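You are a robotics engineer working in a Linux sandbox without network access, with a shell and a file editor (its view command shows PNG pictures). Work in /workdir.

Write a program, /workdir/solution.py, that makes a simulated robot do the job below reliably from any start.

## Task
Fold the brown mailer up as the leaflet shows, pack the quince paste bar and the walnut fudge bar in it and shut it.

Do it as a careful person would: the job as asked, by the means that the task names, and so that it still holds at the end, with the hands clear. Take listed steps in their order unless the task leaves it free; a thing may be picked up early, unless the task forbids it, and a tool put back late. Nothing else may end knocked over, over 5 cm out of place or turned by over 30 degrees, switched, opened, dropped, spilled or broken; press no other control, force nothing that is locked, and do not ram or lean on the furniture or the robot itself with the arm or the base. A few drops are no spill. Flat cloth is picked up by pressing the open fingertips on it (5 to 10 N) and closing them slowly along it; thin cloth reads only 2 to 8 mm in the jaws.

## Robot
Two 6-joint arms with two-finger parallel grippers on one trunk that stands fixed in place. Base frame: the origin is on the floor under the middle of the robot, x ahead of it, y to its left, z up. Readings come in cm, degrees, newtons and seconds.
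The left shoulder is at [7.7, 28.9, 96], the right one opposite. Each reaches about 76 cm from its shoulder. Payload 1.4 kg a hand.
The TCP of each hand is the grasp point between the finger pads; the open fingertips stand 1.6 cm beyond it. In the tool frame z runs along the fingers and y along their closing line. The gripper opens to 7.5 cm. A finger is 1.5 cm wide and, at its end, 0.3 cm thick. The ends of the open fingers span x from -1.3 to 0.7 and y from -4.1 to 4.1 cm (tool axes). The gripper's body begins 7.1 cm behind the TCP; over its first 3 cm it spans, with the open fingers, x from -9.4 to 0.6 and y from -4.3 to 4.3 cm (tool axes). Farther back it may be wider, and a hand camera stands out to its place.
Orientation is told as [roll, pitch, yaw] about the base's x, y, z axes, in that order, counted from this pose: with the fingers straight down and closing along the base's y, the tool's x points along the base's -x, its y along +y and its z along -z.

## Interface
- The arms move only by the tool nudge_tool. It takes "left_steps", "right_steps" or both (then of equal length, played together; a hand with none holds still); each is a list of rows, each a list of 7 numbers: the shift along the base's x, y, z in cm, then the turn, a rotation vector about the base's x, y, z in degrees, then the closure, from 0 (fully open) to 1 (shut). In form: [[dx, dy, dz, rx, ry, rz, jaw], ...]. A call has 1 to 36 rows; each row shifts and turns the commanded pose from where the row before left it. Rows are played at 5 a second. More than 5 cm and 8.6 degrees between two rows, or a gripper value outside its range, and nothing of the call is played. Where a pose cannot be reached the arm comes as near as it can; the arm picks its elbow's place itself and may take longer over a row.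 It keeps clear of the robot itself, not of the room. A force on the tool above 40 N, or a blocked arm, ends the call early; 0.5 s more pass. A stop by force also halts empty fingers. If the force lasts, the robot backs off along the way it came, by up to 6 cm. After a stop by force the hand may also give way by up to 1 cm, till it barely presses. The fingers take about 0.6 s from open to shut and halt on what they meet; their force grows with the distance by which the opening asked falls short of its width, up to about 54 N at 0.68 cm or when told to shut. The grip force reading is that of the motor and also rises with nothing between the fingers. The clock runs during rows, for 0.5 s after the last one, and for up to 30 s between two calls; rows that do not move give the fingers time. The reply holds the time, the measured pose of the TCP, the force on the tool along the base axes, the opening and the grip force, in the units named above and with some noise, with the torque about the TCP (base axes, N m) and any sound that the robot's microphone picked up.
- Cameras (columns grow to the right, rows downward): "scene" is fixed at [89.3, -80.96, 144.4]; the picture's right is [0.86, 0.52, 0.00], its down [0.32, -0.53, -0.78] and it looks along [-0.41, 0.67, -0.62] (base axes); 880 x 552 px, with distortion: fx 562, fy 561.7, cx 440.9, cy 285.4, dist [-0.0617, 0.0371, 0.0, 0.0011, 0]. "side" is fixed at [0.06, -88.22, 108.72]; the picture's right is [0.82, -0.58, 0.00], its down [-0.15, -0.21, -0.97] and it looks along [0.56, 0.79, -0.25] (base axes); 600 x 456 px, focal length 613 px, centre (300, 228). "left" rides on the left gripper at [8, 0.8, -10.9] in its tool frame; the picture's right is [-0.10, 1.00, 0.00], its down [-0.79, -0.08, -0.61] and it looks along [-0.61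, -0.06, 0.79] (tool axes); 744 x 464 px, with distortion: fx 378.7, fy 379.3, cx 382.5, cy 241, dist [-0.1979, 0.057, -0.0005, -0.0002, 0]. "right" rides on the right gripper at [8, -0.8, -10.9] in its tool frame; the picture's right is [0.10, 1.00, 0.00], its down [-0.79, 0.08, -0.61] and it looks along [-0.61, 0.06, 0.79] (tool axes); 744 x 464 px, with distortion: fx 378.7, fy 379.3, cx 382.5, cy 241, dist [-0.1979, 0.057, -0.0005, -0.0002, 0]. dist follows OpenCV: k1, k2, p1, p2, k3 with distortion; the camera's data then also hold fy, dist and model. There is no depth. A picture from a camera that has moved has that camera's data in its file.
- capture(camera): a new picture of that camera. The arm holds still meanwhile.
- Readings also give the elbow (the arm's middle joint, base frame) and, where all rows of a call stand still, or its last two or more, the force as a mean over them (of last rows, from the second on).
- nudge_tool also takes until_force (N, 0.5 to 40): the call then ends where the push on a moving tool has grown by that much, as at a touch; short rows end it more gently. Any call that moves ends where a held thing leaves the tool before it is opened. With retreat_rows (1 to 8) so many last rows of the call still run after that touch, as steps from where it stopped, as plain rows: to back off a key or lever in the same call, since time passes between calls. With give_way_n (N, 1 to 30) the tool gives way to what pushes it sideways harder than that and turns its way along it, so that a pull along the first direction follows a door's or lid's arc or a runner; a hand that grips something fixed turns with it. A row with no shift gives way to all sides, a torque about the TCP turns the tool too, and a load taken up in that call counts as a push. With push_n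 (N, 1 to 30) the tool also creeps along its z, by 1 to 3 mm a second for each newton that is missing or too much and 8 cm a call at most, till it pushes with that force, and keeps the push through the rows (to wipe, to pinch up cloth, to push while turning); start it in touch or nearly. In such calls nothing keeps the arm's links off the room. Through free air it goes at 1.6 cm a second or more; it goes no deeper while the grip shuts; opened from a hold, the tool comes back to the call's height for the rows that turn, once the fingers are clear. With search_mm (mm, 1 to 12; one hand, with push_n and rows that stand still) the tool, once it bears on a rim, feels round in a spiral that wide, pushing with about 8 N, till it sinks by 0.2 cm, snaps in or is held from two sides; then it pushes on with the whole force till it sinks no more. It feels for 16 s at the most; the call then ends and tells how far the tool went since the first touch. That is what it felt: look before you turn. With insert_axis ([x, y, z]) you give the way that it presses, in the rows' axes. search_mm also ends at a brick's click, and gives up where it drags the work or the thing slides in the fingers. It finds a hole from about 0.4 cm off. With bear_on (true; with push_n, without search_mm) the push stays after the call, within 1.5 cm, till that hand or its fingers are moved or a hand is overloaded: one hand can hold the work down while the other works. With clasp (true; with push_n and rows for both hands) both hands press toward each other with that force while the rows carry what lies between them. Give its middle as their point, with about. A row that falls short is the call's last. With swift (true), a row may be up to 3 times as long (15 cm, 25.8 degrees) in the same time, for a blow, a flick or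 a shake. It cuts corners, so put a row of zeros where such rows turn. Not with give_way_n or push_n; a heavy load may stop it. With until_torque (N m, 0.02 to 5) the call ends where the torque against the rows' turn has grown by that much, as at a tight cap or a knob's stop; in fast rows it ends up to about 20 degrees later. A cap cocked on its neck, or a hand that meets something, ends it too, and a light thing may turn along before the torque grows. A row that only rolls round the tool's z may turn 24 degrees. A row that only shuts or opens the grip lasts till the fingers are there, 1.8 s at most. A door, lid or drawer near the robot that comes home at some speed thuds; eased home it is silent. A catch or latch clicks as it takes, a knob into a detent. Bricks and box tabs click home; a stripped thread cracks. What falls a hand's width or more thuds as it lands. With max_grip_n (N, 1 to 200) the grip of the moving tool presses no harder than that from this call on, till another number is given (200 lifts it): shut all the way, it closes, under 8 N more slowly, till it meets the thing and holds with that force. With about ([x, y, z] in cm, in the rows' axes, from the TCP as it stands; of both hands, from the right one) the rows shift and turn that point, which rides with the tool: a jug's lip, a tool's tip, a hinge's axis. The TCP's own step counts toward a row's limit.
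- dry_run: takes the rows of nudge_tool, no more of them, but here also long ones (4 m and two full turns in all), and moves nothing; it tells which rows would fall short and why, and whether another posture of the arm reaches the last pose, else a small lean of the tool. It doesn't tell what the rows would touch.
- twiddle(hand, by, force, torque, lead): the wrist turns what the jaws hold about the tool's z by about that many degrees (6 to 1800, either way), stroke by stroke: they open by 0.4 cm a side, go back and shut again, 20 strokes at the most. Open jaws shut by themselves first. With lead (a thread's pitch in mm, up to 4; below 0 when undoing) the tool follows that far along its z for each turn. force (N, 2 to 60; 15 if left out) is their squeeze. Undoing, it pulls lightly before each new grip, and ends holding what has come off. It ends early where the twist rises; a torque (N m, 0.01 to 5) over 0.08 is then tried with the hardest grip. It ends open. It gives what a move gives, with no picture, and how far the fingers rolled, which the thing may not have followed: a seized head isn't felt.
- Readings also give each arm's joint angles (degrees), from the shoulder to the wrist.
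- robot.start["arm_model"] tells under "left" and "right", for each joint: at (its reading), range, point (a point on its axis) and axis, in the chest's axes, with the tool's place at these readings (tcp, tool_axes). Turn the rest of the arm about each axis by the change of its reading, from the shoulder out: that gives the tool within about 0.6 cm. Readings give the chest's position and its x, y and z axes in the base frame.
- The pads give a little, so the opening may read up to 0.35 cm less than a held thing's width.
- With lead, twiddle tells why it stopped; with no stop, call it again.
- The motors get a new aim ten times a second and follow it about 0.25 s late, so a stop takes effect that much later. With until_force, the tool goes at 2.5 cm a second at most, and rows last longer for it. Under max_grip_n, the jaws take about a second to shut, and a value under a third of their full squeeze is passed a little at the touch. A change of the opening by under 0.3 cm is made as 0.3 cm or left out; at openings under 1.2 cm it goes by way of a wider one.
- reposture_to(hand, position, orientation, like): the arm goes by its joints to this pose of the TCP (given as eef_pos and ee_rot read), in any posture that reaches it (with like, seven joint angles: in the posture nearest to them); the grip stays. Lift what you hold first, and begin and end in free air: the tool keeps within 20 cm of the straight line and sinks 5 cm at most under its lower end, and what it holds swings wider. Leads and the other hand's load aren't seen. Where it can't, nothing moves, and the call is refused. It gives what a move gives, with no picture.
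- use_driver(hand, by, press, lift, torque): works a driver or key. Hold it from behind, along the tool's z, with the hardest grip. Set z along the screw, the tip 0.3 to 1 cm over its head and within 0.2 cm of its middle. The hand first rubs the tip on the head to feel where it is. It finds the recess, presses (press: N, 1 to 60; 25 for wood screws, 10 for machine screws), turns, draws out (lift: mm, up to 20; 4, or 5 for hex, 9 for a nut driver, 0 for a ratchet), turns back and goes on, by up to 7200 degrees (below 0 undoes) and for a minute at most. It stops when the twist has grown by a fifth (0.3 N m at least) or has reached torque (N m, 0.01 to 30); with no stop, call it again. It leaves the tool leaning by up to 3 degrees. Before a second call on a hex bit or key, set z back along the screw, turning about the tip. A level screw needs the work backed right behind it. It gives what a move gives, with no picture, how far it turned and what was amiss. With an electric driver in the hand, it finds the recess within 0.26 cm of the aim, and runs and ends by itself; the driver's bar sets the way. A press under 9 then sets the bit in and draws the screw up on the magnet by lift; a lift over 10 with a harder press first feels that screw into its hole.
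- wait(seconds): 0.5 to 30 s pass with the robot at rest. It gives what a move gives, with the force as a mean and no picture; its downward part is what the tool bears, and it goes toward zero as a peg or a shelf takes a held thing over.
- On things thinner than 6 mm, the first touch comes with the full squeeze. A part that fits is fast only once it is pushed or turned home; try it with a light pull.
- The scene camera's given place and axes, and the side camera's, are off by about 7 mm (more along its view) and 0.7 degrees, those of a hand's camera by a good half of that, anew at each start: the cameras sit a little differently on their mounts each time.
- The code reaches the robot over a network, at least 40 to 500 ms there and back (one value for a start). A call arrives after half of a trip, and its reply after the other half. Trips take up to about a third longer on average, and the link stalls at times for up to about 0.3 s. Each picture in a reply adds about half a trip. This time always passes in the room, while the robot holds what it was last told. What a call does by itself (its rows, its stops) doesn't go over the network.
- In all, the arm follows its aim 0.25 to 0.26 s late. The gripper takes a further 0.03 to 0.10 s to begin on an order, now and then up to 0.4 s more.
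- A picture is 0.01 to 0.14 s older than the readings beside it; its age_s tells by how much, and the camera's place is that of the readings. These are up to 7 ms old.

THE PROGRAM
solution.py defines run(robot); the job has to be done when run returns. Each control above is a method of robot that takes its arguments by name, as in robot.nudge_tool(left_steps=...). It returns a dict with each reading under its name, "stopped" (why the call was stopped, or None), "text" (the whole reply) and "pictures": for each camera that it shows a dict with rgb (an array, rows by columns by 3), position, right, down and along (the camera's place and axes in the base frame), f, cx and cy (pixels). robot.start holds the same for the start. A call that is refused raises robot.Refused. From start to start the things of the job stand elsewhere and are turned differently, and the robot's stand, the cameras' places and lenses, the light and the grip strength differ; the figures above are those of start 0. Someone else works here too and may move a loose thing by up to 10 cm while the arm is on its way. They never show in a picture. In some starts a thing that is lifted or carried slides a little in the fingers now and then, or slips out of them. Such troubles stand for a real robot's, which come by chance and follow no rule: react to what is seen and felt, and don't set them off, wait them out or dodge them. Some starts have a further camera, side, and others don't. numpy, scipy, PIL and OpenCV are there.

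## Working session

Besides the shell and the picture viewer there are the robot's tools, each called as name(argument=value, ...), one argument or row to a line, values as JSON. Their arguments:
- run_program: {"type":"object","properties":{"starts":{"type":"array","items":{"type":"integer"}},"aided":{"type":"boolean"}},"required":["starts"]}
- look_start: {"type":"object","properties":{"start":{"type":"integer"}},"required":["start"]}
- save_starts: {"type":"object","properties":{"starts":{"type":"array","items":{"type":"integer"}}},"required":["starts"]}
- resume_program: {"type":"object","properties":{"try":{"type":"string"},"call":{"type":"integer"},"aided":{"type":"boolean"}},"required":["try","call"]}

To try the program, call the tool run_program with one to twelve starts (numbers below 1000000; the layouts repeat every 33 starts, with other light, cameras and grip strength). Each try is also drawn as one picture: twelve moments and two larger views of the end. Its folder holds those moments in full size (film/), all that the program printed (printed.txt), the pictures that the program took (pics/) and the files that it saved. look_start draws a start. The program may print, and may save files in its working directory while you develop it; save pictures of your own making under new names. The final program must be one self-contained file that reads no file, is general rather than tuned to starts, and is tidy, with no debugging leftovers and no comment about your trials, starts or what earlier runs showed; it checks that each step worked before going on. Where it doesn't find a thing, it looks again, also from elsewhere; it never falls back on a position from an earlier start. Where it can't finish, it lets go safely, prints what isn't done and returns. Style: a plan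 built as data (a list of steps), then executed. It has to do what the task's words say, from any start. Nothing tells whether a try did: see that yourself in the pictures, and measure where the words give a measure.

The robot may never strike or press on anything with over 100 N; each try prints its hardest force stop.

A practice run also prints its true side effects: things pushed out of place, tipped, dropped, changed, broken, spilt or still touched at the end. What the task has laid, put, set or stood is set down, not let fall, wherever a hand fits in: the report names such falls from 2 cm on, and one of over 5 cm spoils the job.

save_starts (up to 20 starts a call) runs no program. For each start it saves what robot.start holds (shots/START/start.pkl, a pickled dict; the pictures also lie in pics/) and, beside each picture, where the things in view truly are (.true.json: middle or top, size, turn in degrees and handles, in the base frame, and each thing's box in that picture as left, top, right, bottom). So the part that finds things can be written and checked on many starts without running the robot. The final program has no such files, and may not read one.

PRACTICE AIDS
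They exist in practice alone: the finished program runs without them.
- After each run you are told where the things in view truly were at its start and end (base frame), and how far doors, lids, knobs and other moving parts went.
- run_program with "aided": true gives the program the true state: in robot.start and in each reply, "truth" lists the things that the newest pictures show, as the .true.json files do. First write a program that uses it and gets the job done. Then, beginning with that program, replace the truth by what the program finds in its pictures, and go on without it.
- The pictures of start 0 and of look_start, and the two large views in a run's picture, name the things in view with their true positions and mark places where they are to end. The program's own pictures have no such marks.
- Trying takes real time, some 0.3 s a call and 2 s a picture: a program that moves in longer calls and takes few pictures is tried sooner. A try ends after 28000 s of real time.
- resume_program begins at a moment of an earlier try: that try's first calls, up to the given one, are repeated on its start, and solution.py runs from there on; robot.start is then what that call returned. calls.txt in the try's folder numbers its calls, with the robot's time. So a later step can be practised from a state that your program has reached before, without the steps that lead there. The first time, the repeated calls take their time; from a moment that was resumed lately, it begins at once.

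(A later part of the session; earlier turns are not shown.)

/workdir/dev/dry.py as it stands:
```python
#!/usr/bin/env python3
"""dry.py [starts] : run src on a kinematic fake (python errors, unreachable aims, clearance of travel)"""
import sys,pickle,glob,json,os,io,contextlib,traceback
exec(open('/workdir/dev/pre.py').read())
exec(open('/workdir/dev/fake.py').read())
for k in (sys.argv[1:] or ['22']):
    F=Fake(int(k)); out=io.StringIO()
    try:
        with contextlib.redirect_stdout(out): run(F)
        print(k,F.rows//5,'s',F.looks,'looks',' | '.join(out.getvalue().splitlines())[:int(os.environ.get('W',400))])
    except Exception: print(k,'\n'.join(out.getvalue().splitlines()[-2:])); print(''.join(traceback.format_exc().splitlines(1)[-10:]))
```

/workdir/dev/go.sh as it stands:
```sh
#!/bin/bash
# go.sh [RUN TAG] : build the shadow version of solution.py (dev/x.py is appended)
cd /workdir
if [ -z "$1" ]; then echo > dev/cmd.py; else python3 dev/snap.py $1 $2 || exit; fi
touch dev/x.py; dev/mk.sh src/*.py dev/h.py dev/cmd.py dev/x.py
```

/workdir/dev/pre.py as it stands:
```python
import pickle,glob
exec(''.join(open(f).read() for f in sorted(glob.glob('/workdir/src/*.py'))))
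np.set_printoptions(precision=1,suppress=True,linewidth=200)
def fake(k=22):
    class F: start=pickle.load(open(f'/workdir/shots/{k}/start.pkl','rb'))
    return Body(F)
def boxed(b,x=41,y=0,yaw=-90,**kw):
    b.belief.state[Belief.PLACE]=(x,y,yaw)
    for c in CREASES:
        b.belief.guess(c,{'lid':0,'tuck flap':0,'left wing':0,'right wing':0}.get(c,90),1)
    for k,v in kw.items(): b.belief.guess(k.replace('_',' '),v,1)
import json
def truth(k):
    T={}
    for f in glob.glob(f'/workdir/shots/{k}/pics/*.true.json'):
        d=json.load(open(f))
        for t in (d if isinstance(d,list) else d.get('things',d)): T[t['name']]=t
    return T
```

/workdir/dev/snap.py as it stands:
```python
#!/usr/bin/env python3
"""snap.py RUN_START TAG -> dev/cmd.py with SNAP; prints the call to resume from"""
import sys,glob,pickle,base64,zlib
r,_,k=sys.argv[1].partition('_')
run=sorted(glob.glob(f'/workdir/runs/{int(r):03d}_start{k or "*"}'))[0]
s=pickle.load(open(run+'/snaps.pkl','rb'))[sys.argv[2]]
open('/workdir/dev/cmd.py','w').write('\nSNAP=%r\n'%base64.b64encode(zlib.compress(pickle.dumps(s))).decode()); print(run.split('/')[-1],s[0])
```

```bash
cd /workdir && time python3 dev/dry.py 0 1 24 28 2>&1 | tail -30; dev/go.sh; wc -l solution.py
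```

```text
0 630 s 103 looks The mailer is folded, packed and shut.
1 649 s 105 looks The mailer is folded, packed and shut.
24 666 s 117 looks The mailer is folded, packed and shut.
28 658 s 111 looks The mailer is folded, packed and shut.
2031 solution.py
real	0m19.978s
user	0m20.075s
sys	0m0.072s
```

```bash
cd /workdir && cat src/50_body.py src/55_looking.py src/80_plan.py
```

```text
# ---------------------------------------------------------------- moving

class Body:
    """The robot with what it believes: moves the hands to true poses and takes pictures."""

    def __init__(self, robot):
        self.robot = robot
        self.arms = {name: Arm(name, robot.start) for name in HANDS}
        self.belief = Belief(self.arms)
        self.sounds, self.pictures = [], []
        self.depth = None               # how far from the robot the blank is to be folded
        self.bars = {}                  # each bar's place as last seen
        self.done = set()               # what was heard or felt to be done

    def read(self, reply):
        for arm in self.arms.values():
            arm.read(reply)
        self.sounds.append(reply.get("heard", ""))

    def heard(self, sound):
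        return sound in "".join(self.sounds)

    def wait(self, seconds):
        self.read(self.robot.wait(seconds=seconds))

    def picture(self, camera):
        reply = self.robot.capture(camera=camera)
        self.sounds.append(reply.get("heard", ""))
        return Picture(camera, reply["pictures"][camera], self.belief)

    def look(self, *cameras, shift=0.6, yaw=2.0):
        """Fit the belief to new pictures, searching around if the mailer is not where it was. Gives how far it moved."""
        belief, before = self.belief, self.belief.place.copy()
        self.pictures = [self.picture(camera) for camera in ("scene",) + (cameras or HANDS)]
        belief.loosen(shift, yaw)
        if not belief.learn(self.pictures):
            belief.find(self.pictures, (14, 14, 45), (2, 2, 9))
            if not belief.learn(self.pictures):
                belief.reset(Belief.PLACE, before, (2, 2, 5))
                raise Trouble("the mailer is not to be seen")
        return np.linalg.norm((belief.place - before) * (1, 1, 0.2))

    def regain(self):
        """A stop or a row that falls short shifts the robot's command: set it anew. The hands must be in free air."""
        for arm in self.arms.values():
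            if np.linalg.norm(arm.tip(arm.aim.at) - arm.aim.point) > 0.6:
                tilt = Rotation.from_matrix(arm.command[:3, :3] @ FINGERS_DOWN).as_euler("xyz", degrees=True)
                self.read(self.robot.reposture_to(hand=arm.name, position=arm.command[:3, 3].tolist(),
                                                  orientation=tilt.tolist(), like=np.insert(arm.asked, 2, 0).tolist()))

    def reaches(self, routes, margin=2.5):
        for hand, route in routes.items():
            arm = self.arms[hand]
            joints = arm.posture(route[0])[0]
            for aim in route:
                joints, miss = arm.solve(aim, joints)
                ahead, _, height = carry(aim.pose(), CAMERA)
                cramped = ahead < np.interp(height, (85, 90), (20, 17))     # the camera would meet the trunk
                if miss > 0.05 or abs(joints - arm.limits).min() < margin or cramped:
                    return False
        return True

    def travel(self, aims, pace=3.5, rest=0):
        """Go through free air, turning the tools the way round that their wrists allow; straight, where that can be."""
        def route(arm, aim, straight):
            last, vias = arm.posture(aim)[0], []
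            for share in np.linspace(0, 1, 5 if straight else 9)[1:-1]:
                joints = arm.goal + (last - arm.goal) * share
                tool = arm.foot(arm.flaws) @ arm.chain(joints + arm.flaws[:6])[0]
                via = replace(arm.aim.toward(aim, share), axes=tool[:3, :3])
                joints, miss = arm.solve(via, joints)
                if not straight or miss > 0.1 or abs(joints - arm.limits).min() < 6:
                    via = replace(via, point=carry(tool, via.at))
                vias.append(via)
            return vias + [aim]

        try:
            self.move({hand: route(self.arms[hand], aim, True) for hand, aim in aims.items()}, pace, rest)
        except OutOfReach:
            self.move({hand: route(self.arms[hand], aim, False) for hand, aim in aims.items()}, pace, rest)

    def move(self, routes, pace=2.0, rest=0, **options):
        """Take hands through their aims in step with each other, by `pace` cm a row, and slow down at the end."""
        routes = {hand: [route] if isinstance(route, Aim) else route for hand, route in routes.items()}
        arms = [self.arms[hand] for hand in routes]
        saved = [(arm.aim, arm.goal, arm.lead) for arm in arms]
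        commands, legs = [], list(zip(*routes.values()))
        try:
            for number, leg in enumerate(legs, 1):
                count = max(rows_between(arm.aim, aim, pace) for arm, aim in zip(arms, leg))
                shares = np.arange(1, count + 1) / count
                for share in np.r_[shares[:-1], 1 - 0.25 / count, 1] if number == len(legs) else shares:
                    aims = [arm.aim.toward(aim, share) for arm, aim in zip(arms, leg)]
                    commands.append([(arm.command_for(aim), aim.jaw) for arm, aim in zip(arms, aims)])
                for arm, aim in zip(arms, leg):
                    arm.aim = aim
        except OutOfReach:
            for arm, state in zip(arms, saved):
                arm.aim, arm.goal, arm.lead = state
            raise
        self.play(arms, commands + commands[-1:] * rest, **options)

    def set_jaws(self, hand, opening):
        """Ask for an opening in one step: on something thin, how far it falls short of its width sets the squeeze."""
        arm = self.arms[hand]
        arm.aim = replace(arm.aim, jaw=1 - opening / FULL_OPENING)
        self.play([arm], [[(arm.asked, arm.aim.jaw)]] * 4, max_grip_n=200)

    def play(self, arms, commands, **options):
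        """Send the hands' commands as rows, in as few calls as they fit in."""
        rows, states = {f"{arm.name}_steps": [] for arm in arms}, []
        for command in commands:
            goals = [arm.chain(joints)[0] for arm, (joints, _) in zip(arms, command)]
            steps = [np.r_[goal[:3, 3] - arm.command[:3, 3], turn_between(arm.command[:3, :3], goal[:3, :3])]
                     for arm, goal in zip(arms, goals)]
            parts = 1 + int(max(max(np.linalg.norm(step[:3]) / 4.9, np.linalg.norm(step[3:]) / 8.4) for step in steps))
            for arm, step, goal, (joints, jaw) in zip(arms, steps, goals, command):
                arm.command, arm.asked, arm.jaw = goal, joints, float(np.clip(jaw, 0, 1))
                rows[f"{arm.name}_steps"] += [[*(step / parts).tolist(), arm.jaw]] * parts
            states += [[(arm.command, arm.asked) for arm in arms]] * parts
        played, missed = 0, 0
        while played < len(states):
            reply = self.robot.nudge_tool(**{key: own[played:played + 36] for key, own in rows.items()}, **options)
            short = next((reply[key] for key in reply if "out of reach" in key), "")
            last_row = re.search(r"row (\d+).*short by ([\d.]+)", short)
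            played += int(last_row[1]) if last_row else 36
            missed += float(last_row[2]) if last_row else 0
            if reply["stopped"] or missed > 1.5:
                self.take_stop(reply, {} if reply["stopped"] else dict(zip(arms, states[played - 1])))
                if "held thing left" in str(reply["stopped"]):
                    return
                raise Trouble(f"the move was cut short ({reply['stopped'] or short})")
            self.read(reply)

    def take_stop(self, reply, short_row):
        """A row that falls short stays the command; after any other stop, both hands' commands are where they are."""
        for arm in short_row or self.arms.values():
            arm.asked = short_row[arm][1] if short_row else np.array(reply[f"{arm.name}_joint angles"])[JOINTS]
            arm.read(reply)
            arm.command = short_row[arm][0] if short_row else arm.reading
            arm.aim_here()
        self.read(reply)

    def trace(self, routes, pace=0.5, rest=0, leeway=4.0, most=(4, 4, 2.5)):
        """Push hands from aim to aim, and after each aim make up for what they fell short of it, up to `most`."""
        leads = {hand: np.zeros(3) for hand in routes}
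        for aims in zip(*routes.values()):
            self.move({hand: aim.moved(leads[hand], aim.force) for hand, aim in zip(routes, aims)}, pace, rest)
            for hand, aim in zip(routes, aims):
                miss = aim.point - self.arms[hand].tip(aim.at)
                if np.linalg.norm(miss) > leeway:
                    raise Trouble(f"the {hand} hand has strayed from its way")
                leads[hand] = np.clip(leads[hand] + 0.8 * miss, -vec(*most), most)

    def at(self, u, v, z):
        """A point given in the mailer's axes."""
        return carry(self.belief.poses()["floor"], (u, v, z))

    def way(self, u, v, z):
        """A direction given in the mailer's axes."""
        return turn(UP * self.belief.place[2]) @ vec(u, v, z)

    def panel(self, name, angles=()):
        """A panel's pose, with some creases at other angles than they are believed to be."""
        return panel_poses(self.belief.place, [dict(angles).get(c, self.belief.angle(c)) for c in CREASES])[name]

    def local(self, point):
        return carry(np.linalg.inv(self.belief.poses()["floor"]), point)


def rows_between(first, second, pace):
    distance = np.linalg.norm(carry(first.pose(), second.at) - second.point)
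    twist = np.linalg.norm(turn_between(first.axes, second.axes))
    return int(np.ceil(max(distance / pace, twist / 7, np.linalg.norm(second.force - first.force) / 4,
                           abs(second.jaw - first.jaw) * 3, 0.1)))


def leaning(lean, toward, camera):
    """A tool that leans from upright toward one level direction, with its camera toward another."""
    upright = np.stack([unit(camera), np.cross(-UP, unit(camera)), -UP], 1)
    return turn(np.cross(UP, unit(toward)) * lean) @ upright


def bearing(degrees):
    return vec(cos(degrees), sin(degrees), 0)


def pad(axes, toward, opening=FULL_OPENING):
    """The inner corner of the fingertip that lies toward a direction, in the tool's axes."""
    return TIP + (0, np.sign(axes[:, 1] @ toward) * opening / 2, 0)


def level(vector):
    return vector * (1, 1, 0)


def withdrawn(aim, distance):
    return aim.moved(-distance * aim.axes[:, 2])


def viewpoint(target, direction, distance, rise):
    """The aim at which a hand's camera sees a target, clear of the open fingers, from this direction and rise."""
    tool = leaning(70 - rise, direction, direction)
    return Aim(target + distance * (cos(rise) * direction + sin(rise) * UP) + tool @ (TIP - CAMERA), tool, 0)


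# ---------------------------------------------------------------- looking round

VIEWS = ((115, 45, 42), (135, 44, 52), (85, 38, 50))        # bearing, distance and rise of the hands' cameras


def watching(body, hand, side, distance, rise):
    """The aim from which a hand's camera overlooks the mailer."""
    middle, way = np.clip(body.at(0, 0, 3), (40, -10, 0), (47, 10, 100)), bearing(-SIDE[hand] * side)
    return viewpoint(middle + 4 * way, way, distance, rise)


def stand_back(body):
    """Take both hands clear of the mailer and look at it, from one side after another till it is seen."""
    for view in VIEWS:
        with suppress(Trouble):
            body.travel({hand: watching(body, hand, *view) for hand in HANDS}, rest=1)
            body.regain()
            return body.look()
    raise Trouble("the mailer is not to be seen")


def survey(body):
    """Find the flat blank on the table, and from close views of it learn the errors of the arms and cameras."""
    belief = body.belief
    for side, distance, rise in VIEWS:
        body.travel({hand: viewpoint(vec(44, 0, TABLE), bearing(-SIDE[hand] * side), distance + 7, rise)
                     for hand in HANDS}, rest=1)
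        pictures = [body.picture(camera) for camera in ("scene",) + HANDS]
        belief.reset(Belief.PLACE, (43, 0, 0), 1)
        belief.find(pictures, (21, 30, 180), (3, 3, 10))
        if belief.learn(pictures):
            break
    else:
        raise Trouble("the mailer is not to be seen")
    body.depth = np.clip(belief.place[0] - 3, 38, 43)
    middle = np.clip(body.at(0, 6, 0), (38, -4, 0), (46, 4, 100))
    for x, y, z, lean, toward, camera in ((-4, 15, 14, 5, 0, 180), (-2, 12, 10, 40, 90, 180), (2, 14, 9, 30, 160, 200),
                                          (0, 16, 15, 15, 90, 100), (-3, 13, 9, 35, 100, 110)):
        body.travel({hand: Aim(middle + (x, -s * y, z), leaning(lean, bearing(-s * toward), bearing(-s * camera)), 0)
                     for hand, s in SIDE.items()}, rest=2)
        pictures = [body.picture(hand) for hand in HANDS]
        for picture in pictures:
            belief.see_fingertips(picture)
        if not belief.learn(pictures):
            body.look()
    body.done.add("survey")


# ---------------------------------------------------------------- the plan

def folded(least, *creases):
    return lambda body: min(map(body.belief.angle, creases)) >= least


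def noted(what):
    return lambda body: what in body.done


def placed(goal, leeway):
    return lambda body: (abs(gap_to(body, goal(body))) < leeway).all()


@dataclass
class Step:
    goal: str
    action: Callable
    check: Callable
    tries: int = 3
    needs: "Step" = None        # a step that is carried out again before each try, if its check no longer holds


IN_PLACE = Step("put the mailer back in its place", turn_by_front_wall, placed(lambda body: FACING, (2, 2.8, 6)))

PLAN = [
    Step("find the mailer", survey, noted("survey"), 2),
    *(Step(f"clear the {bar.name} out of the way", partial(clear_bar, bar=bar), partial(out_of_the_way, bar=bar), 5)
      for bar in (QUINCE, FUDGE)),
    Step("lay the blank crosswise", slide_blank, placed(crosswise, (1.8, 2.5, 7)), 10),
    Step("raise the front wall", raise_front_wall, folded(50, "front wall"), 4),
    Step("raise the back wall", raise_back_wall, folded(52, "back wall"), 4),
    Step("stand both walls upright", squeeze_walls, folded(78, "front wall", "back wall")),
    Step("turn the mailer to face the robot", turn_by_front_wall, placed(lambda body: FACING, (1.5, 2.5, 5)), 5),
    *(Step(f"fold the {hand} ears in", partial(fold_ears, hand=hand),
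           folded(EAR_FOLDED, f"{hand} front ear", f"{hand} back ear"), 3, IN_PLACE) for hand in HANDS),
    *(Step(f"fold and lock the {hand} side wall", partial(fold_side, hand=hand), noted(f"{hand} lock"), 4, IN_PLACE)
      for hand in reversed(HANDS)),
    *(Step(f"pack the {bar.name}", partial(pack_bar, bar=bar), noted(bar), 4, IN_PLACE) for bar in (QUINCE, FUDGE)),
    *(Step(f"fold the {hand} wing", partial(fold_wing, hand=hand), folded(82, f"{hand} wing"), 3, IN_PLACE)
      for hand in HANDS),
    Step("fold the tuck flap", crease_tuck, folded(38, "tuck flap"), 3, IN_PLACE),
    Step("tip the lid forward", crease_lid, folded(9, "lid")),
    Step("shut the lid", tuck_in, folded(85, "lid")),
]


def let_go(body):
    """Take the push off both hands, set down what they carry, open their jaws and draw them out."""
    for hand, arm in body.arms.items():
        free = Aim(arm.tip(), arm.true_pose()[:3, :3], arm.jaw)
        with suppress(Trouble, body.robot.Refused):
            body.move({hand: free}, rest=2)
            if arm.jaw == 1 and arm.opening > 3:
                body.move({hand: free.moved((TABLE + 0.3 - free.point[2]) * UP)}, pace=0.5, until_force=6)
    for hand, arm in body.arms.items():
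        free = Aim(arm.tip(), arm.true_pose()[:3, :3], 0.8 if arm.opening < 0.5 else 0)
        with suppress(Trouble, body.robot.Refused):
            body.move({hand: free}, rest=3)
            body.move({hand: withdrawn(free, 10)})


def carry_out(body, step):
    """Try a step, and stand back and look after each try, till its check holds."""
    for _ in range(step.tries):
        if step.check(body):
            break
        if step.needs:
            carry_out(body, step.needs)
        try:
            step.action(body)
        except (Trouble, body.robot.Refused) as trouble:
            print(f"{step.goal}: {trouble}")
            let_go(body)
        stand_back(body)
    return step.check(body)


def run(robot):
    body = Body(robot)
    for number, step in enumerate(PLAN):
        try:
            if carry_out(body, step):
                continue
        except (Trouble, robot.Refused) as trouble:
            print(f"{step.goal}: {trouble}")
            let_go(body)
        print("Not done:", "; ".join(step.goal for step in PLAN[number:]))
        return
    print("The mailer is folded, packed and shut.")
```

run_program(
  starts=[0,1,13,28,24,2,4,7,9,11,12,14],
  aided=true,
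)

```text
start 0: the program ran to its end; ended at 1063 s after 528 calls; force stops 0; side effects: none; picture: runs/078_start0/film.png
truly, at the start (base frame, cm): brown mailer middle [47.2, -0.8, 74.1], turned -54.0 degrees; quince paste bar middle [48.4, 34.0, 74.9], turned -13.0 degrees; brown mailer inside top [47.5, -0.6, 74.3], turned -54.0 degrees; walnut fudge bar middle [59.0, -49.2, 74.8], turned -31.0 degrees; brown mailer left inner wall middle [36.0, 14.6, 74.1], turned to 0.0 degrees (shut 90.0, open 0.0); brown mailer left wall top middle [37.9, 11.9, 74.1], turned to 0.0 degrees (shut 90.0, open 0.0); brown mailer left front ear middle [33.5, 3.4, 74.1], turned to -0.0 degrees (shut 90.0, open 0.0); brown mailer left outer wall middle [39.9, 9.2, 74.1], turned to -0.0 degrees (shut 90.0, open 0.0); brown mailer left back ear middle [47.4, 13.5, 74.1], turned to 0.0 degrees (shut 90.0, open 0.0); brown mailer front wall middle [40.2, -5.9, 74.1], turned to 0.0 degrees (shut 90.0, open 0.0); brown mailer back wall middle [54.3, 4.3, 74.1], turned to -0.0 degrees (shut 90.0, open 0.0); brown mailer left lid wing middle [55.1, 17.8, 74.1], turned to 0.0 degrees (shut 90.0, open 0.0); brown mailer lid middle [61.2, 9.3, 74.1], turned to -0.0 degrees (shut 90.0, open 0.0); brown mailer right front ear middle [47.0, -15.2, 74.1], turned to -0.0 degrees (shut 90.0, open 0.0); brown mailer right outer wall middle [54.5, -10.9, 74.1], turned to -0.0 degrees (shut 90.0, open 0.0); brown mailer right back ear middle [60.9, -5.1, 74.1], turned to 0.0 degrees (shut 90.0, open 0.0)
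truly, at the end (base frame, cm): brown mailer middle [42.7, 0.7, 74.1], turned -82.0 degrees; quince paste bar middle [42.6, 0.6, 75.2], turned -86.0 degrees; brown mailer inside top [43.0, 0.7, 74.3], turned -82.0 degrees; walnut fudge bar middle [42.0, 0.6, 77.0], turned 96.0 degrees; brown mailer left wall top middle [41.4, 9.6, 80.2], turned to 93.1 degrees (shut 90.0, open 0.0); brown mailer right wall top middle [43.9, -8.3, 80.2], turned to 93.0 degrees (shut 90.0, open 0.0); brown mailer left front ear middle [38.3, 9.2, 77.1], turned to 89.5 degrees (shut 90.0, open 0.0); brown mailer left outer wall middle [41.4, 9.9, 77.2], turned to 89.6 degrees (shut 90.0, open 0.0); brown mailer left lid wing middle [41.6, 8.8, 77.8], turned to 89.0 degrees (shut 90.0, open 0.0); brown mailer right front ear middle [40.7, -8.7, 77.1], turned to 89.5 degrees (shut 90.0, open 0.0); brown mailer left inner wall middle [41.5, 9.2, 77.2], turned to 86.2 degrees (shut 90.0, open 0.0); brown mailer left back ear middle [44.5, 10.0, 77.0], turned to 89.5 degrees (shut 90.0, open 0.0); brown mailer right outer wall middle [43.9, -8.6, 77.2], turned to 89.6 degrees (shut 90.0, open 0.0); brown mailer right lid wing middle [43.9, -7.5, 77.8], turned to 89.0 degrees (shut 90.0, open 0.0); brown mailer right inner wall middle [43.8, -7.9, 77.2], turned to 86.3 degrees (shut 90.0, open 0.0); brown mailer right back ear middle [46.9, -7.8, 77.0], turned to 89.5 degrees (shut 90.0, open 0.0)
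truly, parts that move: brown mailer left inner wall turns from 90 (shut) to 0 (open) degrees: 0 at the start, 0 to 106.8 on the way, 86.2 at the end; brown mailer left wall top turns from 90 (shut) to 0 (open) degrees: 0 at the start, 0 to 99.4 on the way, 93.1 at the end; brown mailer left front ear turns from 90 (shut) to 0 (open) degrees: -0 at the start, -36.4 to 153.8 on the way, 89.5 at the end; brown mailer left outer wall turns from 90 (shut) to 0 (open) degrees: -0 at the start, -0.4 to 90.4 on the way, 89.6 at the end; brown mailer left back ear turns from 90 (shut) to 0 (open) degrees: 0 at the start, -27.8 to 152.2 on the way, 89.5 at the end; brown mailer front wall turns from 90 (shut) to 0 (open) degrees: 0 at the start, 0 to 150.7 on the way, 89.3 at the end; brown mailer back wall turns from 90 (shut) to 0 (open) degrees: -0 at the start, -0 to 148.2 on the way, 90.9 at the end; brown mailer left lid wing turns from 90 (shut) to 0 (open) degrees: 0 at the start, -0.6 to 151.2 on the way, 89 at the end
pack the walnut fudge bar: the walnut fudge bar had to be drawn nearer first
pack the walnut fudge bar: the walnut fudge bar is not in the jaws
fold the tuck flap: the move was cut short (stopped in row 17 (right hand): the arm was blocked; the commanded pose is now the measured one)
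The mailer is folded, packed and shut.
END 18.1 call 528 t1062 cpu34 pics 117 M(42.7,0.7,74.1 y-82 t0) err(1.0 -0.2 -0.4) tuck=85/88 Ltop=90/93 Lin=90/86 Rtop=89/93 Rin=90/86
tries 7.2 13.2 13.3

start 1: the program ran to its end; ended at 1179 s after 527 calls; force stops 0; side effects: none; picture: runs/078_start1/film.png
truly, at the start (base frame, cm): brown mailer middle [38.7, -9.2, 74.1], turned -118.0 degrees; quince paste bar middle [45.6, 25.8, 74.9], turned -127.0 degrees; brown mailer inside top [39.0, -9.4, 74.3], turned -118.0 degrees; walnut fudge bar middle [46.0, -40.2, 74.8], turned -36.0 degrees; brown mailer right inner wall middle [29.8, -26.1, 74.1], turned to 0.0 degrees (shut 90.0, open 0.0); brown mailer right wall top middle [31.3, -23.2, 74.1], turned to 0.0 degrees (shut 90.0, open 0.0); brown mailer right back ear middle [40.9, -23.4, 74.1], turned to 0.0 degrees (shut 90.0, open 0.0); brown mailer right outer wall middle [32.9, -20.2, 74.1], turned to -0.0 degrees (shut 90.0, open 0.0); brown mailer right lid wing middle [49.1, -26.5, 74.1], turned to 0.0 degrees (shut 90.0, open 0.0); brown mailer right front ear middle [25.7, -15.4, 74.1], turned to -0.0 degrees (shut 90.0, open 0.0); brown mailer left front ear middle [36.5, 5.0, 74.1], turned to -0.0 degrees (shut 90.0, open 0.0); brown mailer back wall middle [46.4, -13.3, 74.1], turned to -0.0 degrees (shut 90.0, open 0.0); brown mailer front wall middle [31.0, -5.2, 74.1], turned to -0.0 degrees (shut 90.0, open 0.0); brown mailer lid middle [53.9, -17.3, 74.1], turned to 0.0 degrees (shut 90.0, open 0.0); brown mailer left outer wall middle [44.5, 1.8, 74.1], turned to -0.0 degrees (shut 90.0, open 0.0); brown mailer left wall top middle [46.1, 4.8, 74.1], turned to 0.0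 degrees (shut 90.0, open 0.0)
truly, at the end (base frame, cm): brown mailer middle [40.0, 0.6, 74.1], turned -83.0 degrees; quince paste bar middle [40.4, 0.7, 75.2], turned 96.0 degrees; brown mailer inside top [40.4, 0.7, 74.3], turned -83.0 degrees; walnut fudge bar middle [39.8, 0.8, 77.0], turned 96.0 degrees; brown mailer left wall top middle [38.9, 9.6, 80.2], turned to 92.9 degrees (shut 90.0, open 0.0); brown mailer right wall top middle [41.1, -8.3, 80.2], turned to 93.3 degrees (shut 90.0, open 0.0); brown mailer left front ear middle [35.7, 9.2, 77.1], turned to 89.5 degrees (shut 90.0, open 0.0); brown mailer left outer wall middle [38.9, 9.9, 77.2], turned to 89.6 degrees (shut 90.0, open 0.0); brown mailer left lid wing middle [39.1, 8.8, 77.8], turned to 89.0 degrees (shut 90.0, open 0.0); brown mailer left inner wall middle [38.9, 9.2, 77.2], turned to 86.4 degrees (shut 90.0, open 0.0); brown mailer right outer wall middle [41.2, -8.7, 77.2], turned to 89.6 degrees (shut 90.0, open 0.0); brown mailer right lid wing middle [41.1, -7.5, 77.8], turned to 89.1 degrees (shut 90.0, open 0.0); brown mailer right inner wall middle [41.1, -8.0, 77.2], turned to 86.1 degrees (shut 90.0, open 0.0); brown mailer left back ear middle [42.0, 9.9, 77.0], turned to 89.5 degrees (shut 90.0, open 0.0); brown mailer right back ear middle [44.2, -7.9, 77.0], turned to 89.5 degrees (shut 90.0, open 0.0); brown mailer lid middle [40.1, 0.6, 80.0], turned to 91.5 degrees (shut 90.0, open 0.0)
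truly, parts that move: brown mailer right inner wall turns from 90 (shut) to 0 (open) degrees: 0 at the start, 0 to 108.7 on the way, 86.1 at the end; brown mailer right wall top turns from 90 (shut) to 0 (open) degrees: 0 at the start, 0 to 98.6 on the way, 93.3 at the end; brown mailer right back ear turns from 90 (shut) to 0 (open) degrees: 0 at the start, -32.5 to 149.2 on the way, 89.5 at the end; brown mailer right outer wall turns from 90 (shut) to 0 (open) degrees: -0 at the start, -0 to 90.5 on the way, 89.6 at the end; brown mailer right lid wing turns from 90 (shut) to 0 (open) degrees: 0 at the start, -0.8 to 151 on the way, 89.1 at the end; brown mailer right front ear turns from 90 (shut) to 0 (open) degrees: -0 at the start, -26.1 to 154.1 on the way, 89.5 at the end; brown mailer left front ear turns from 90 (shut) to 0 (open) degrees: -0 at the start, -26.1 to 157.2 on the way, 89.5 at the end; brown mailer back wall turns from 90 (shut) to 0 (open) degrees: -0 at the start, -0 to 149.4 on the way, 90.9 at the end
pack the quince paste bar: the quince paste bar is not in the jaws
The mailer is folded, packed and shut.
END 18.1 call 527 t1177 cpu34 pics 119 M(40.0,0.6,74.1 y-83 t0) err(0.1 0.2 -0.0) tuck=85/88 Ltop=90/93 Lin=90/86 Rtop=89/93 Rin=90/86
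tries 7.2 12.2

start 13: the program ran to its end; ended at 1221 s after 546 calls; force stops 0; side effects: none; picture: runs/078_start13/film.png
truly, at the start (base frame, cm): brown mailer middle [31.6, -9.7, 74.1], turned -90.0 degrees; quince paste bar middle [41.9, 22.3, 74.9], turned 25.0 degrees; brown mailer inside top [32.0, -9.7, 74.3], turned -90.0 degrees; walnut fudge bar middle [41.9, -42.3, 74.8], turned -134.0 degrees; brown mailer left front ear middle [23.0, 1.8, 74.1], turned to -0.0 degrees (shut 90.0, open 0.0); brown mailer left wall top middle [31.5, 6.1, 74.1], turned to 0.0 degrees (shut 90.0, open 0.0); brown mailer left outer wall middle [31.5, 2.7, 74.1], turned to -0.0 degrees (shut 90.0, open 0.0); brown mailer left inner wall middle [31.5, 9.4, 74.1], turned to 0.0 degrees (shut 90.0, open 0.0); brown mailer left back ear middle [40.1, 1.8, 74.1], turned to 0.0 degrees (shut 90.0, open 0.0); brown mailer front wall middle [22.9, -9.7, 74.1], turned to 0.0 degrees (shut 90.0, open 0.0); brown mailer back wall middle [40.3, -9.7, 74.1], turned to -0.0 degrees (shut 90.0, open 0.0); neck gasket middle [27.6, -81.0, 74.3], turned -90.0 degrees; brown mailer left lid wing middle [48.9, 0.8, 74.1], turned to 0.0 degrees (shut 90.0, open 0.0); level sleeve middle [47.6, -75.0, 77.5], turned -90.0 degrees; riser tube middle [47.6, -81.0, 83.6], turned -90.0 degrees; brown mailer right front ear middle [23.0, -21.2, 74.1], turned to -0.0 degrees (shut 90.0, open 0.0)
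truly, at the end (base frame, cm): brown mailer middle [39.5, 0.4, 74.1], turned -83.0 degrees; brown mailer inside top [39.9, 0.4, 74.3], turned -83.0 degrees; walnut fudge bar middle [39.5, 0.0, 77.0], turned -86.0 degrees; brown mailer left wall top middle [38.4, 9.3, 80.2], turned to 93.2 degrees (shut 90.0, open 0.0); brown mailer right wall top middle [40.7, -8.6, 80.2], turned to 93.1 degrees (shut 90.0, open 0.0); brown mailer left front ear middle [35.3, 8.9, 77.1], turned to 89.5 degrees (shut 90.0, open 0.0); brown mailer left outer wall middle [38.4, 9.7, 77.2], turned to 89.6 degrees (shut 90.0, open 0.0); brown mailer right front ear middle [37.5, -9.0, 77.1], turned to 89.5 degrees (shut 90.0, open 0.0); brown mailer left lid wing middle [38.6, 8.6, 77.8], turned to 89.0 degrees (shut 90.0, open 0.0); brown mailer left inner wall middle [38.5, 9.0, 77.2], turned to 86.1 degrees (shut 90.0, open 0.0); brown mailer right outer wall middle [40.7, -8.9, 77.2], turned to 89.6 degrees (shut 90.0, open 0.0); brown mailer right lid wing middle [40.6, -7.8, 77.8], turned to 89.0 degrees (shut 90.0, open 0.0); brown mailer left back ear middle [41.5, 9.7, 77.0], turned to 89.5 degrees (shut 90.0, open 0.0); brown mailer right inner wall middle [40.6, -8.2, 77.2], turned to 86.2 degrees (shut 90.0, open 0.0); brown mailer right back ear middle [43.7, -8.2, 77.0], turned to 89.5 degrees (shut 90.0, open 0.0); brown mailer lid middle [39.6, 0.4, 80.0], turned to 91.5 degrees (shut 90.0, open 0.0)
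truly, parts that move: brown mailer left front ear turns from 90 (shut) to 0 (open) degrees: -0 at the start, -14.1 to 155.6 on the way, 89.5 at the end; brown mailer left wall top turns from 90 (shut) to 0 (open) degrees: 0 at the start, 0 to 99.4 on the way, 93.2 at the end; brown mailer left outer wall turns from 90 (shut) to 0 (open) degrees: -0 at the start, -0 to 90.4 on the way, 89.6 at the end; brown mailer left inner wall turns from 90 (shut) to 0 (open) degrees: 0 at the start, 0 to 106.6 on the way, 86.1 at the end; brown mailer left back ear turns from 90 (shut) to 0 (open) degrees: 0 at the start, -49.5 to 154.3 on the way, 89.5 at the end; brown mailer front wall turns from 90 (shut) to 0 (open) degrees: 0 at the start, 0 to 143.1 on the way, 89.4 at the end; brown mailer back wall turns from 90 (shut) to 0 (open) degrees: -0 at the start, -0 to 153.6 on the way, 90.9 at the end; brown mailer left lid wing turns from 90 (shut) to 0 (open) degrees: 0 at the start, -1.3 to 153.3 on the way, 89 at the end
The mailer is folded, packed and shut.
END 18.2 call 546 t1219 cpu34 pics 120 M(39.5,0.4,74.1 y-83 t0) err(0.4 0.2 0.2) Ltop=90/93 Lin=90/86 Lwing=96/89 Rtop=89/93 Rin=90/86
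tries 3.2 7.2 18.2

start 28: the program ran to its end; ended at 1053 s after 548 calls; force stops 0; side effects: none; picture: runs/078_start28/film.png
truly, at the start (base frame, cm): brown mailer middle [32.5, 0.9, 74.1], turned -91.0 degrees; quince paste bar middle [41.3, 28.5, 74.9], turned -173.0 degrees; brown mailer inside top [32.9, 0.9, 74.3], turned -91.0 degrees; walnut fudge bar middle [27.5, -36.7, 74.8], turned -40.0 degrees; brown mailer left outer wall middle [32.8, 13.3, 74.1], turned to -0.0 degrees (shut 90.0, open 0.0); brown mailer left wall top middle [32.9, 16.7, 74.1], turned to 0.0 degrees (shut 90.0, open 0.0); brown mailer left front ear middle [24.2, 12.6, 74.1], turned to -0.0 degrees (shut 90.0, open 0.0); brown mailer left inner wall middle [32.9, 20.1, 74.1], turned to 0.0 degrees (shut 90.0, open 0.0); brown mailer left back ear middle [41.3, 12.3, 74.1], turned to 0.0 degrees (shut 90.0, open 0.0); brown mailer front wall middle [23.9, 1.1, 74.1], turned to 0.0 degrees (shut 90.0, open 0.0); brown mailer right wall top middle [32.2, -14.8, 74.1], turned to 0.0 degrees (shut 90.0, open 0.0); brown mailer back wall middle [41.3, 0.8, 74.1], turned to -0.0 degrees (shut 90.0, open 0.0); brown mailer right inner wall middle [32.1, -18.2, 74.1], turned to 0.0 degrees (shut 90.0, open 0.0); brown mailer right outer wall middle [32.3, -11.5, 74.1], turned to -0.0 degrees (shut 90.0, open 0.0); brown mailer right front ear middle [23.7, -10.4, 74.1], turned to -0.0 degrees (shut 90.0, open 0.0); brown mailer right back ear middle [40.9, -10.7, 74.1], turned to 0.0 degrees (shut 90.0, open 0.0)
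truly, at the end (base frame, cm): brown mailer middle [40.8, -0.1, 74.1], turned -95.0 degrees; quince paste bar middle [40.4, 0.1, 75.2], turned 86.0 degrees; brown mailer inside top [41.2, -0.1, 74.3], turned -95.0 degrees; walnut fudge bar middle [39.5, 0.0, 77.0], turned 87.0 degrees; brown mailer right wall top middle [40.0, -9.1, 80.2], turned to 92.9 degrees (shut 90.0, open 0.0); brown mailer left wall top middle [41.6, 8.9, 80.2], turned to 93.0 degrees (shut 90.0, open 0.0); brown mailer right front ear middle [36.8, -8.8, 77.1], turned to 89.5 degrees (shut 90.0, open 0.0); brown mailer left front ear middle [38.4, 9.2, 77.1], turned to 89.5 degrees (shut 90.0, open 0.0); brown mailer right outer wall middle [40.0, -9.4, 77.2], turned to 89.6 degrees (shut 90.0, open 0.0); brown mailer right lid wing middle [40.2, -8.3, 77.8], turned to 89.0 degrees (shut 90.0, open 0.0); brown mailer right inner wall middle [40.0, -8.7, 77.2], turned to 86.4 degrees (shut 90.0, open 0.0); brown mailer left outer wall middle [41.6, 9.2, 77.2], turned to 89.6 degrees (shut 90.0, open 0.0); brown mailer left lid wing middle [41.6, 8.1, 77.8], turned to 89.0 degrees (shut 90.0, open 0.0); brown mailer left inner wall middle [41.6, 8.5, 77.2], turned to 86.3 degrees (shut 90.0, open 0.0); brown mailer right back ear middle [43.1, -9.3, 77.0], turned to 89.5 degrees (shut 90.0, open 0.0); brown mailer left back ear middle [44.7, 8.6, 77.0], turned to 89.5 degrees (shut 90.0, open 0.0)
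truly, parts that move: brown mailer left outer wall turns from 90 (shut) to 0 (open) degrees: -0 at the start, -0.2 to 90.4 on the way, 89.6 at the end; brown mailer left wall top turns from 90 (shut) to 0 (open) degrees: 0 at the start, -1.4 to 99.4 on the way, 93 at the end; brown mailer left front ear turns from 90 (shut) to 0 (open) degrees: -0 at the start, -27.8 to 155 on the way, 89.5 at the end; brown mailer left inner wall turns from 90 (shut) to 0 (open) degrees: 0 at the start, -0.1 to 107.3 on the way, 86.3 at the end; brown mailer left back ear turns from 90 (shut) to 0 (open) degrees: 0 at the start, -20.7 to 148 on the way, 89.5 at the end; brown mailer front wall turns from 90 (shut) to 0 (open) degrees: 0 at the start, 0 to 148.4 on the way, 89.3 at the end; brown mailer right wall top turns from 90 (shut) to 0 (open) degrees: 0 at the start, 0 to 96.9 on the way, 92.9 at the end; brown mailer back wall turns from 90 (shut) to 0 (open) degrees: -0 at the start, -0.6 to 145.2 on the way, 90.9 at the end
fold the tuck flap: the move was cut short (stopped in row 17 (right hand): the arm was blocked; the commanded pose is now the measured one)
The mailer is folded, packed and shut.
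END 18.1 call 548 t1052 cpu34 pics 123 M(40.8,-0.1,74.1 y-95 t0) err(0.2 -0.2 -0.5) tuck=84/88 Ltop=90/93 Lin=90/86 Rtop=89/93 Rin=90/86
tries 3.2 7.2 16.2

start 24: the program ran to its end; ended at 1236 s after 608 calls; force stops 0; side effects: none; picture: runs/078_start24/film.png
truly, at the start (base frame, cm): brown mailer middle [41.2, 0.1, 74.1], turned 112.0 degrees; quince paste bar middle [46.5, 38.3, 74.9], turned 5.0 degrees; brown mailer inside top [40.8, -0.1, 74.3], turned 112.0 degrees; walnut fudge bar middle [31.2, -32.3, 74.8], turned -98.0 degrees; brown mailer right inner wall middle [34.0, 17.8, 74.1], turned to 0.0 degrees (shut 90.0, open 0.0); brown mailer right wall top middle [35.2, 14.7, 74.1], turned to 0.0 degrees (shut 90.0, open 0.0); brown mailer left back ear middle [37.6, -13.8, 74.1], turned to 0.0 degrees (shut 90.0, open 0.0); brown mailer right outer wall middle [36.5, 11.5, 74.1], turned to -0.0 degrees (shut 90.0, open 0.0); brown mailer left lid wing middle [29.1, -16.2, 74.1], turned to 0.0 degrees (shut 90.0, open 0.0); brown mailer left wall top middle [47.2, -14.6, 74.1], turned to 0.0 degrees (shut 90.0, open 0.0); brown mailer left inner wall middle [48.4, -17.6, 74.1], turned to 0.0 degrees (shut 90.0, open 0.0); brown mailer left outer wall middle [45.9, -11.4, 74.1], turned to -0.0 degrees (shut 90.0, open 0.0); brown mailer right front ear middle [44.8, 13.9, 74.1], turned to -0.0 degrees (shut 90.0, open 0.0); brown mailer right back ear middle [28.9, 7.5, 74.1], turned to 0.0 degrees (shut 90.0, open 0.0); brown mailer back wall middle [33.1, -3.2, 74.1], turned to -0.0 degrees (shut 90.0, open 0.0); brown mailer lid middle [25.2, -6.5, 74.1], turned to -0.0 degrees (shut 90.0, open 0.0)
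truly, at the end (base frame, cm): brown mailer middle [38.4, 1.0, 74.1], turned -98.0 degrees; quince paste bar middle [38.9, 1.1, 75.2], turned -97.0 degrees; brown mailer inside top [38.8, 0.9, 74.3], turned -98.0 degrees; walnut fudge bar middle [38.1, 0.4, 77.0], turned -96.0 degrees; brown mailer right wall top middle [37.2, -8.0, 80.2], turned to 93.2 degrees (shut 90.0, open 0.0); brown mailer left wall top middle [39.6, 9.9, 80.2], turned to 93.2 degrees (shut 90.0, open 0.0); brown mailer left front ear middle [36.4, 10.3, 77.1], turned to 89.5 degrees (shut 90.0, open 0.0); brown mailer right front ear middle [34.0, -7.5, 77.1], turned to 89.5 degrees (shut 90.0, open 0.0); brown mailer right outer wall middle [37.2, -8.3, 77.2], turned to 89.6 degrees (shut 90.0, open 0.0); brown mailer right lid wing middle [37.4, -7.2, 77.8], turned to 89.0 degrees (shut 90.0, open 0.0); brown mailer left outer wall middle [39.6, 10.2, 77.2], turned to 89.6 degrees (shut 90.0, open 0.0); brown mailer right inner wall middle [37.2, -7.6, 77.2], turned to 86.1 degrees (shut 90.0, open 0.0); brown mailer left lid wing middle [39.6, 9.1, 77.8], turned to 89.0 degrees (shut 90.0, open 0.0); brown mailer left inner wall middle [39.5, 9.5, 77.2], turned to 86.1 degrees (shut 90.0, open 0.0); brown mailer right back ear middle [40.3, -8.4, 77.0], turned to 89.5 degrees (shut 90.0, open 0.0); brown mailer left back ear middle [42.7, 9.5, 77.0], turned to 89.5 degrees (shut 90.0, open 0.0)
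truly, parts that move: brown mailer right inner wall turns from 90 (shut) to 0 (open) degrees: 0 at the start, 0 to 111.2 on the way, 86.1 at the end; brown mailer right wall top turns from 90 (shut) to 0 (open) degrees: 0 at the start, 0 to 97.7 on the way, 93.2 at the end; brown mailer left back ear turns from 90 (shut) to 0 (open) degrees: 0 at the start, -48 to 147.4 on the way, 89.5 at the end; brown mailer right outer wall turns from 90 (shut) to 0 (open) degrees: -0 at the start, -0 to 90.9 on the way, 89.6 at the end; brown mailer left lid wing turns from 90 (shut) to 0 (open) degrees: 0 at the start, -1.5 to 150.9 on the way, 89 at the end; brown mailer left wall top turns from 90 (shut) to 0 (open) degrees: 0 at the start, 0 to 99.4 on the way, 93.2 at the end; brown mailer left inner wall turns from 90 (shut) to 0 (open) degrees: 0 at the start, 0 to 105.4 on the way, 86.1 at the end; brown mailer left outer wall turns from 90 (shut) to 0 (open) degrees: -0 at the start, -0 to 90.4 on the way, 89.6 at the end
lay the blank crosswise: the right hand has strayed from its way
The mailer is folded, packed and shut.
END 18.1 call 608 t1235 cpu37 pics 138 M(38.4,1.0,74.1 y-98 t0) err(0.4 -0.2 0.5) Ltop=90/93 Lin=90/86 Rtop=90/93 Rin=90/86
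tries 3.2 3.3 3.4 3.5 3.6 7.2

start 2: the program ran to its end; ended at 1237 s after 584 calls; force stops 0; side effects: none; picture: runs/078_start2/film.png
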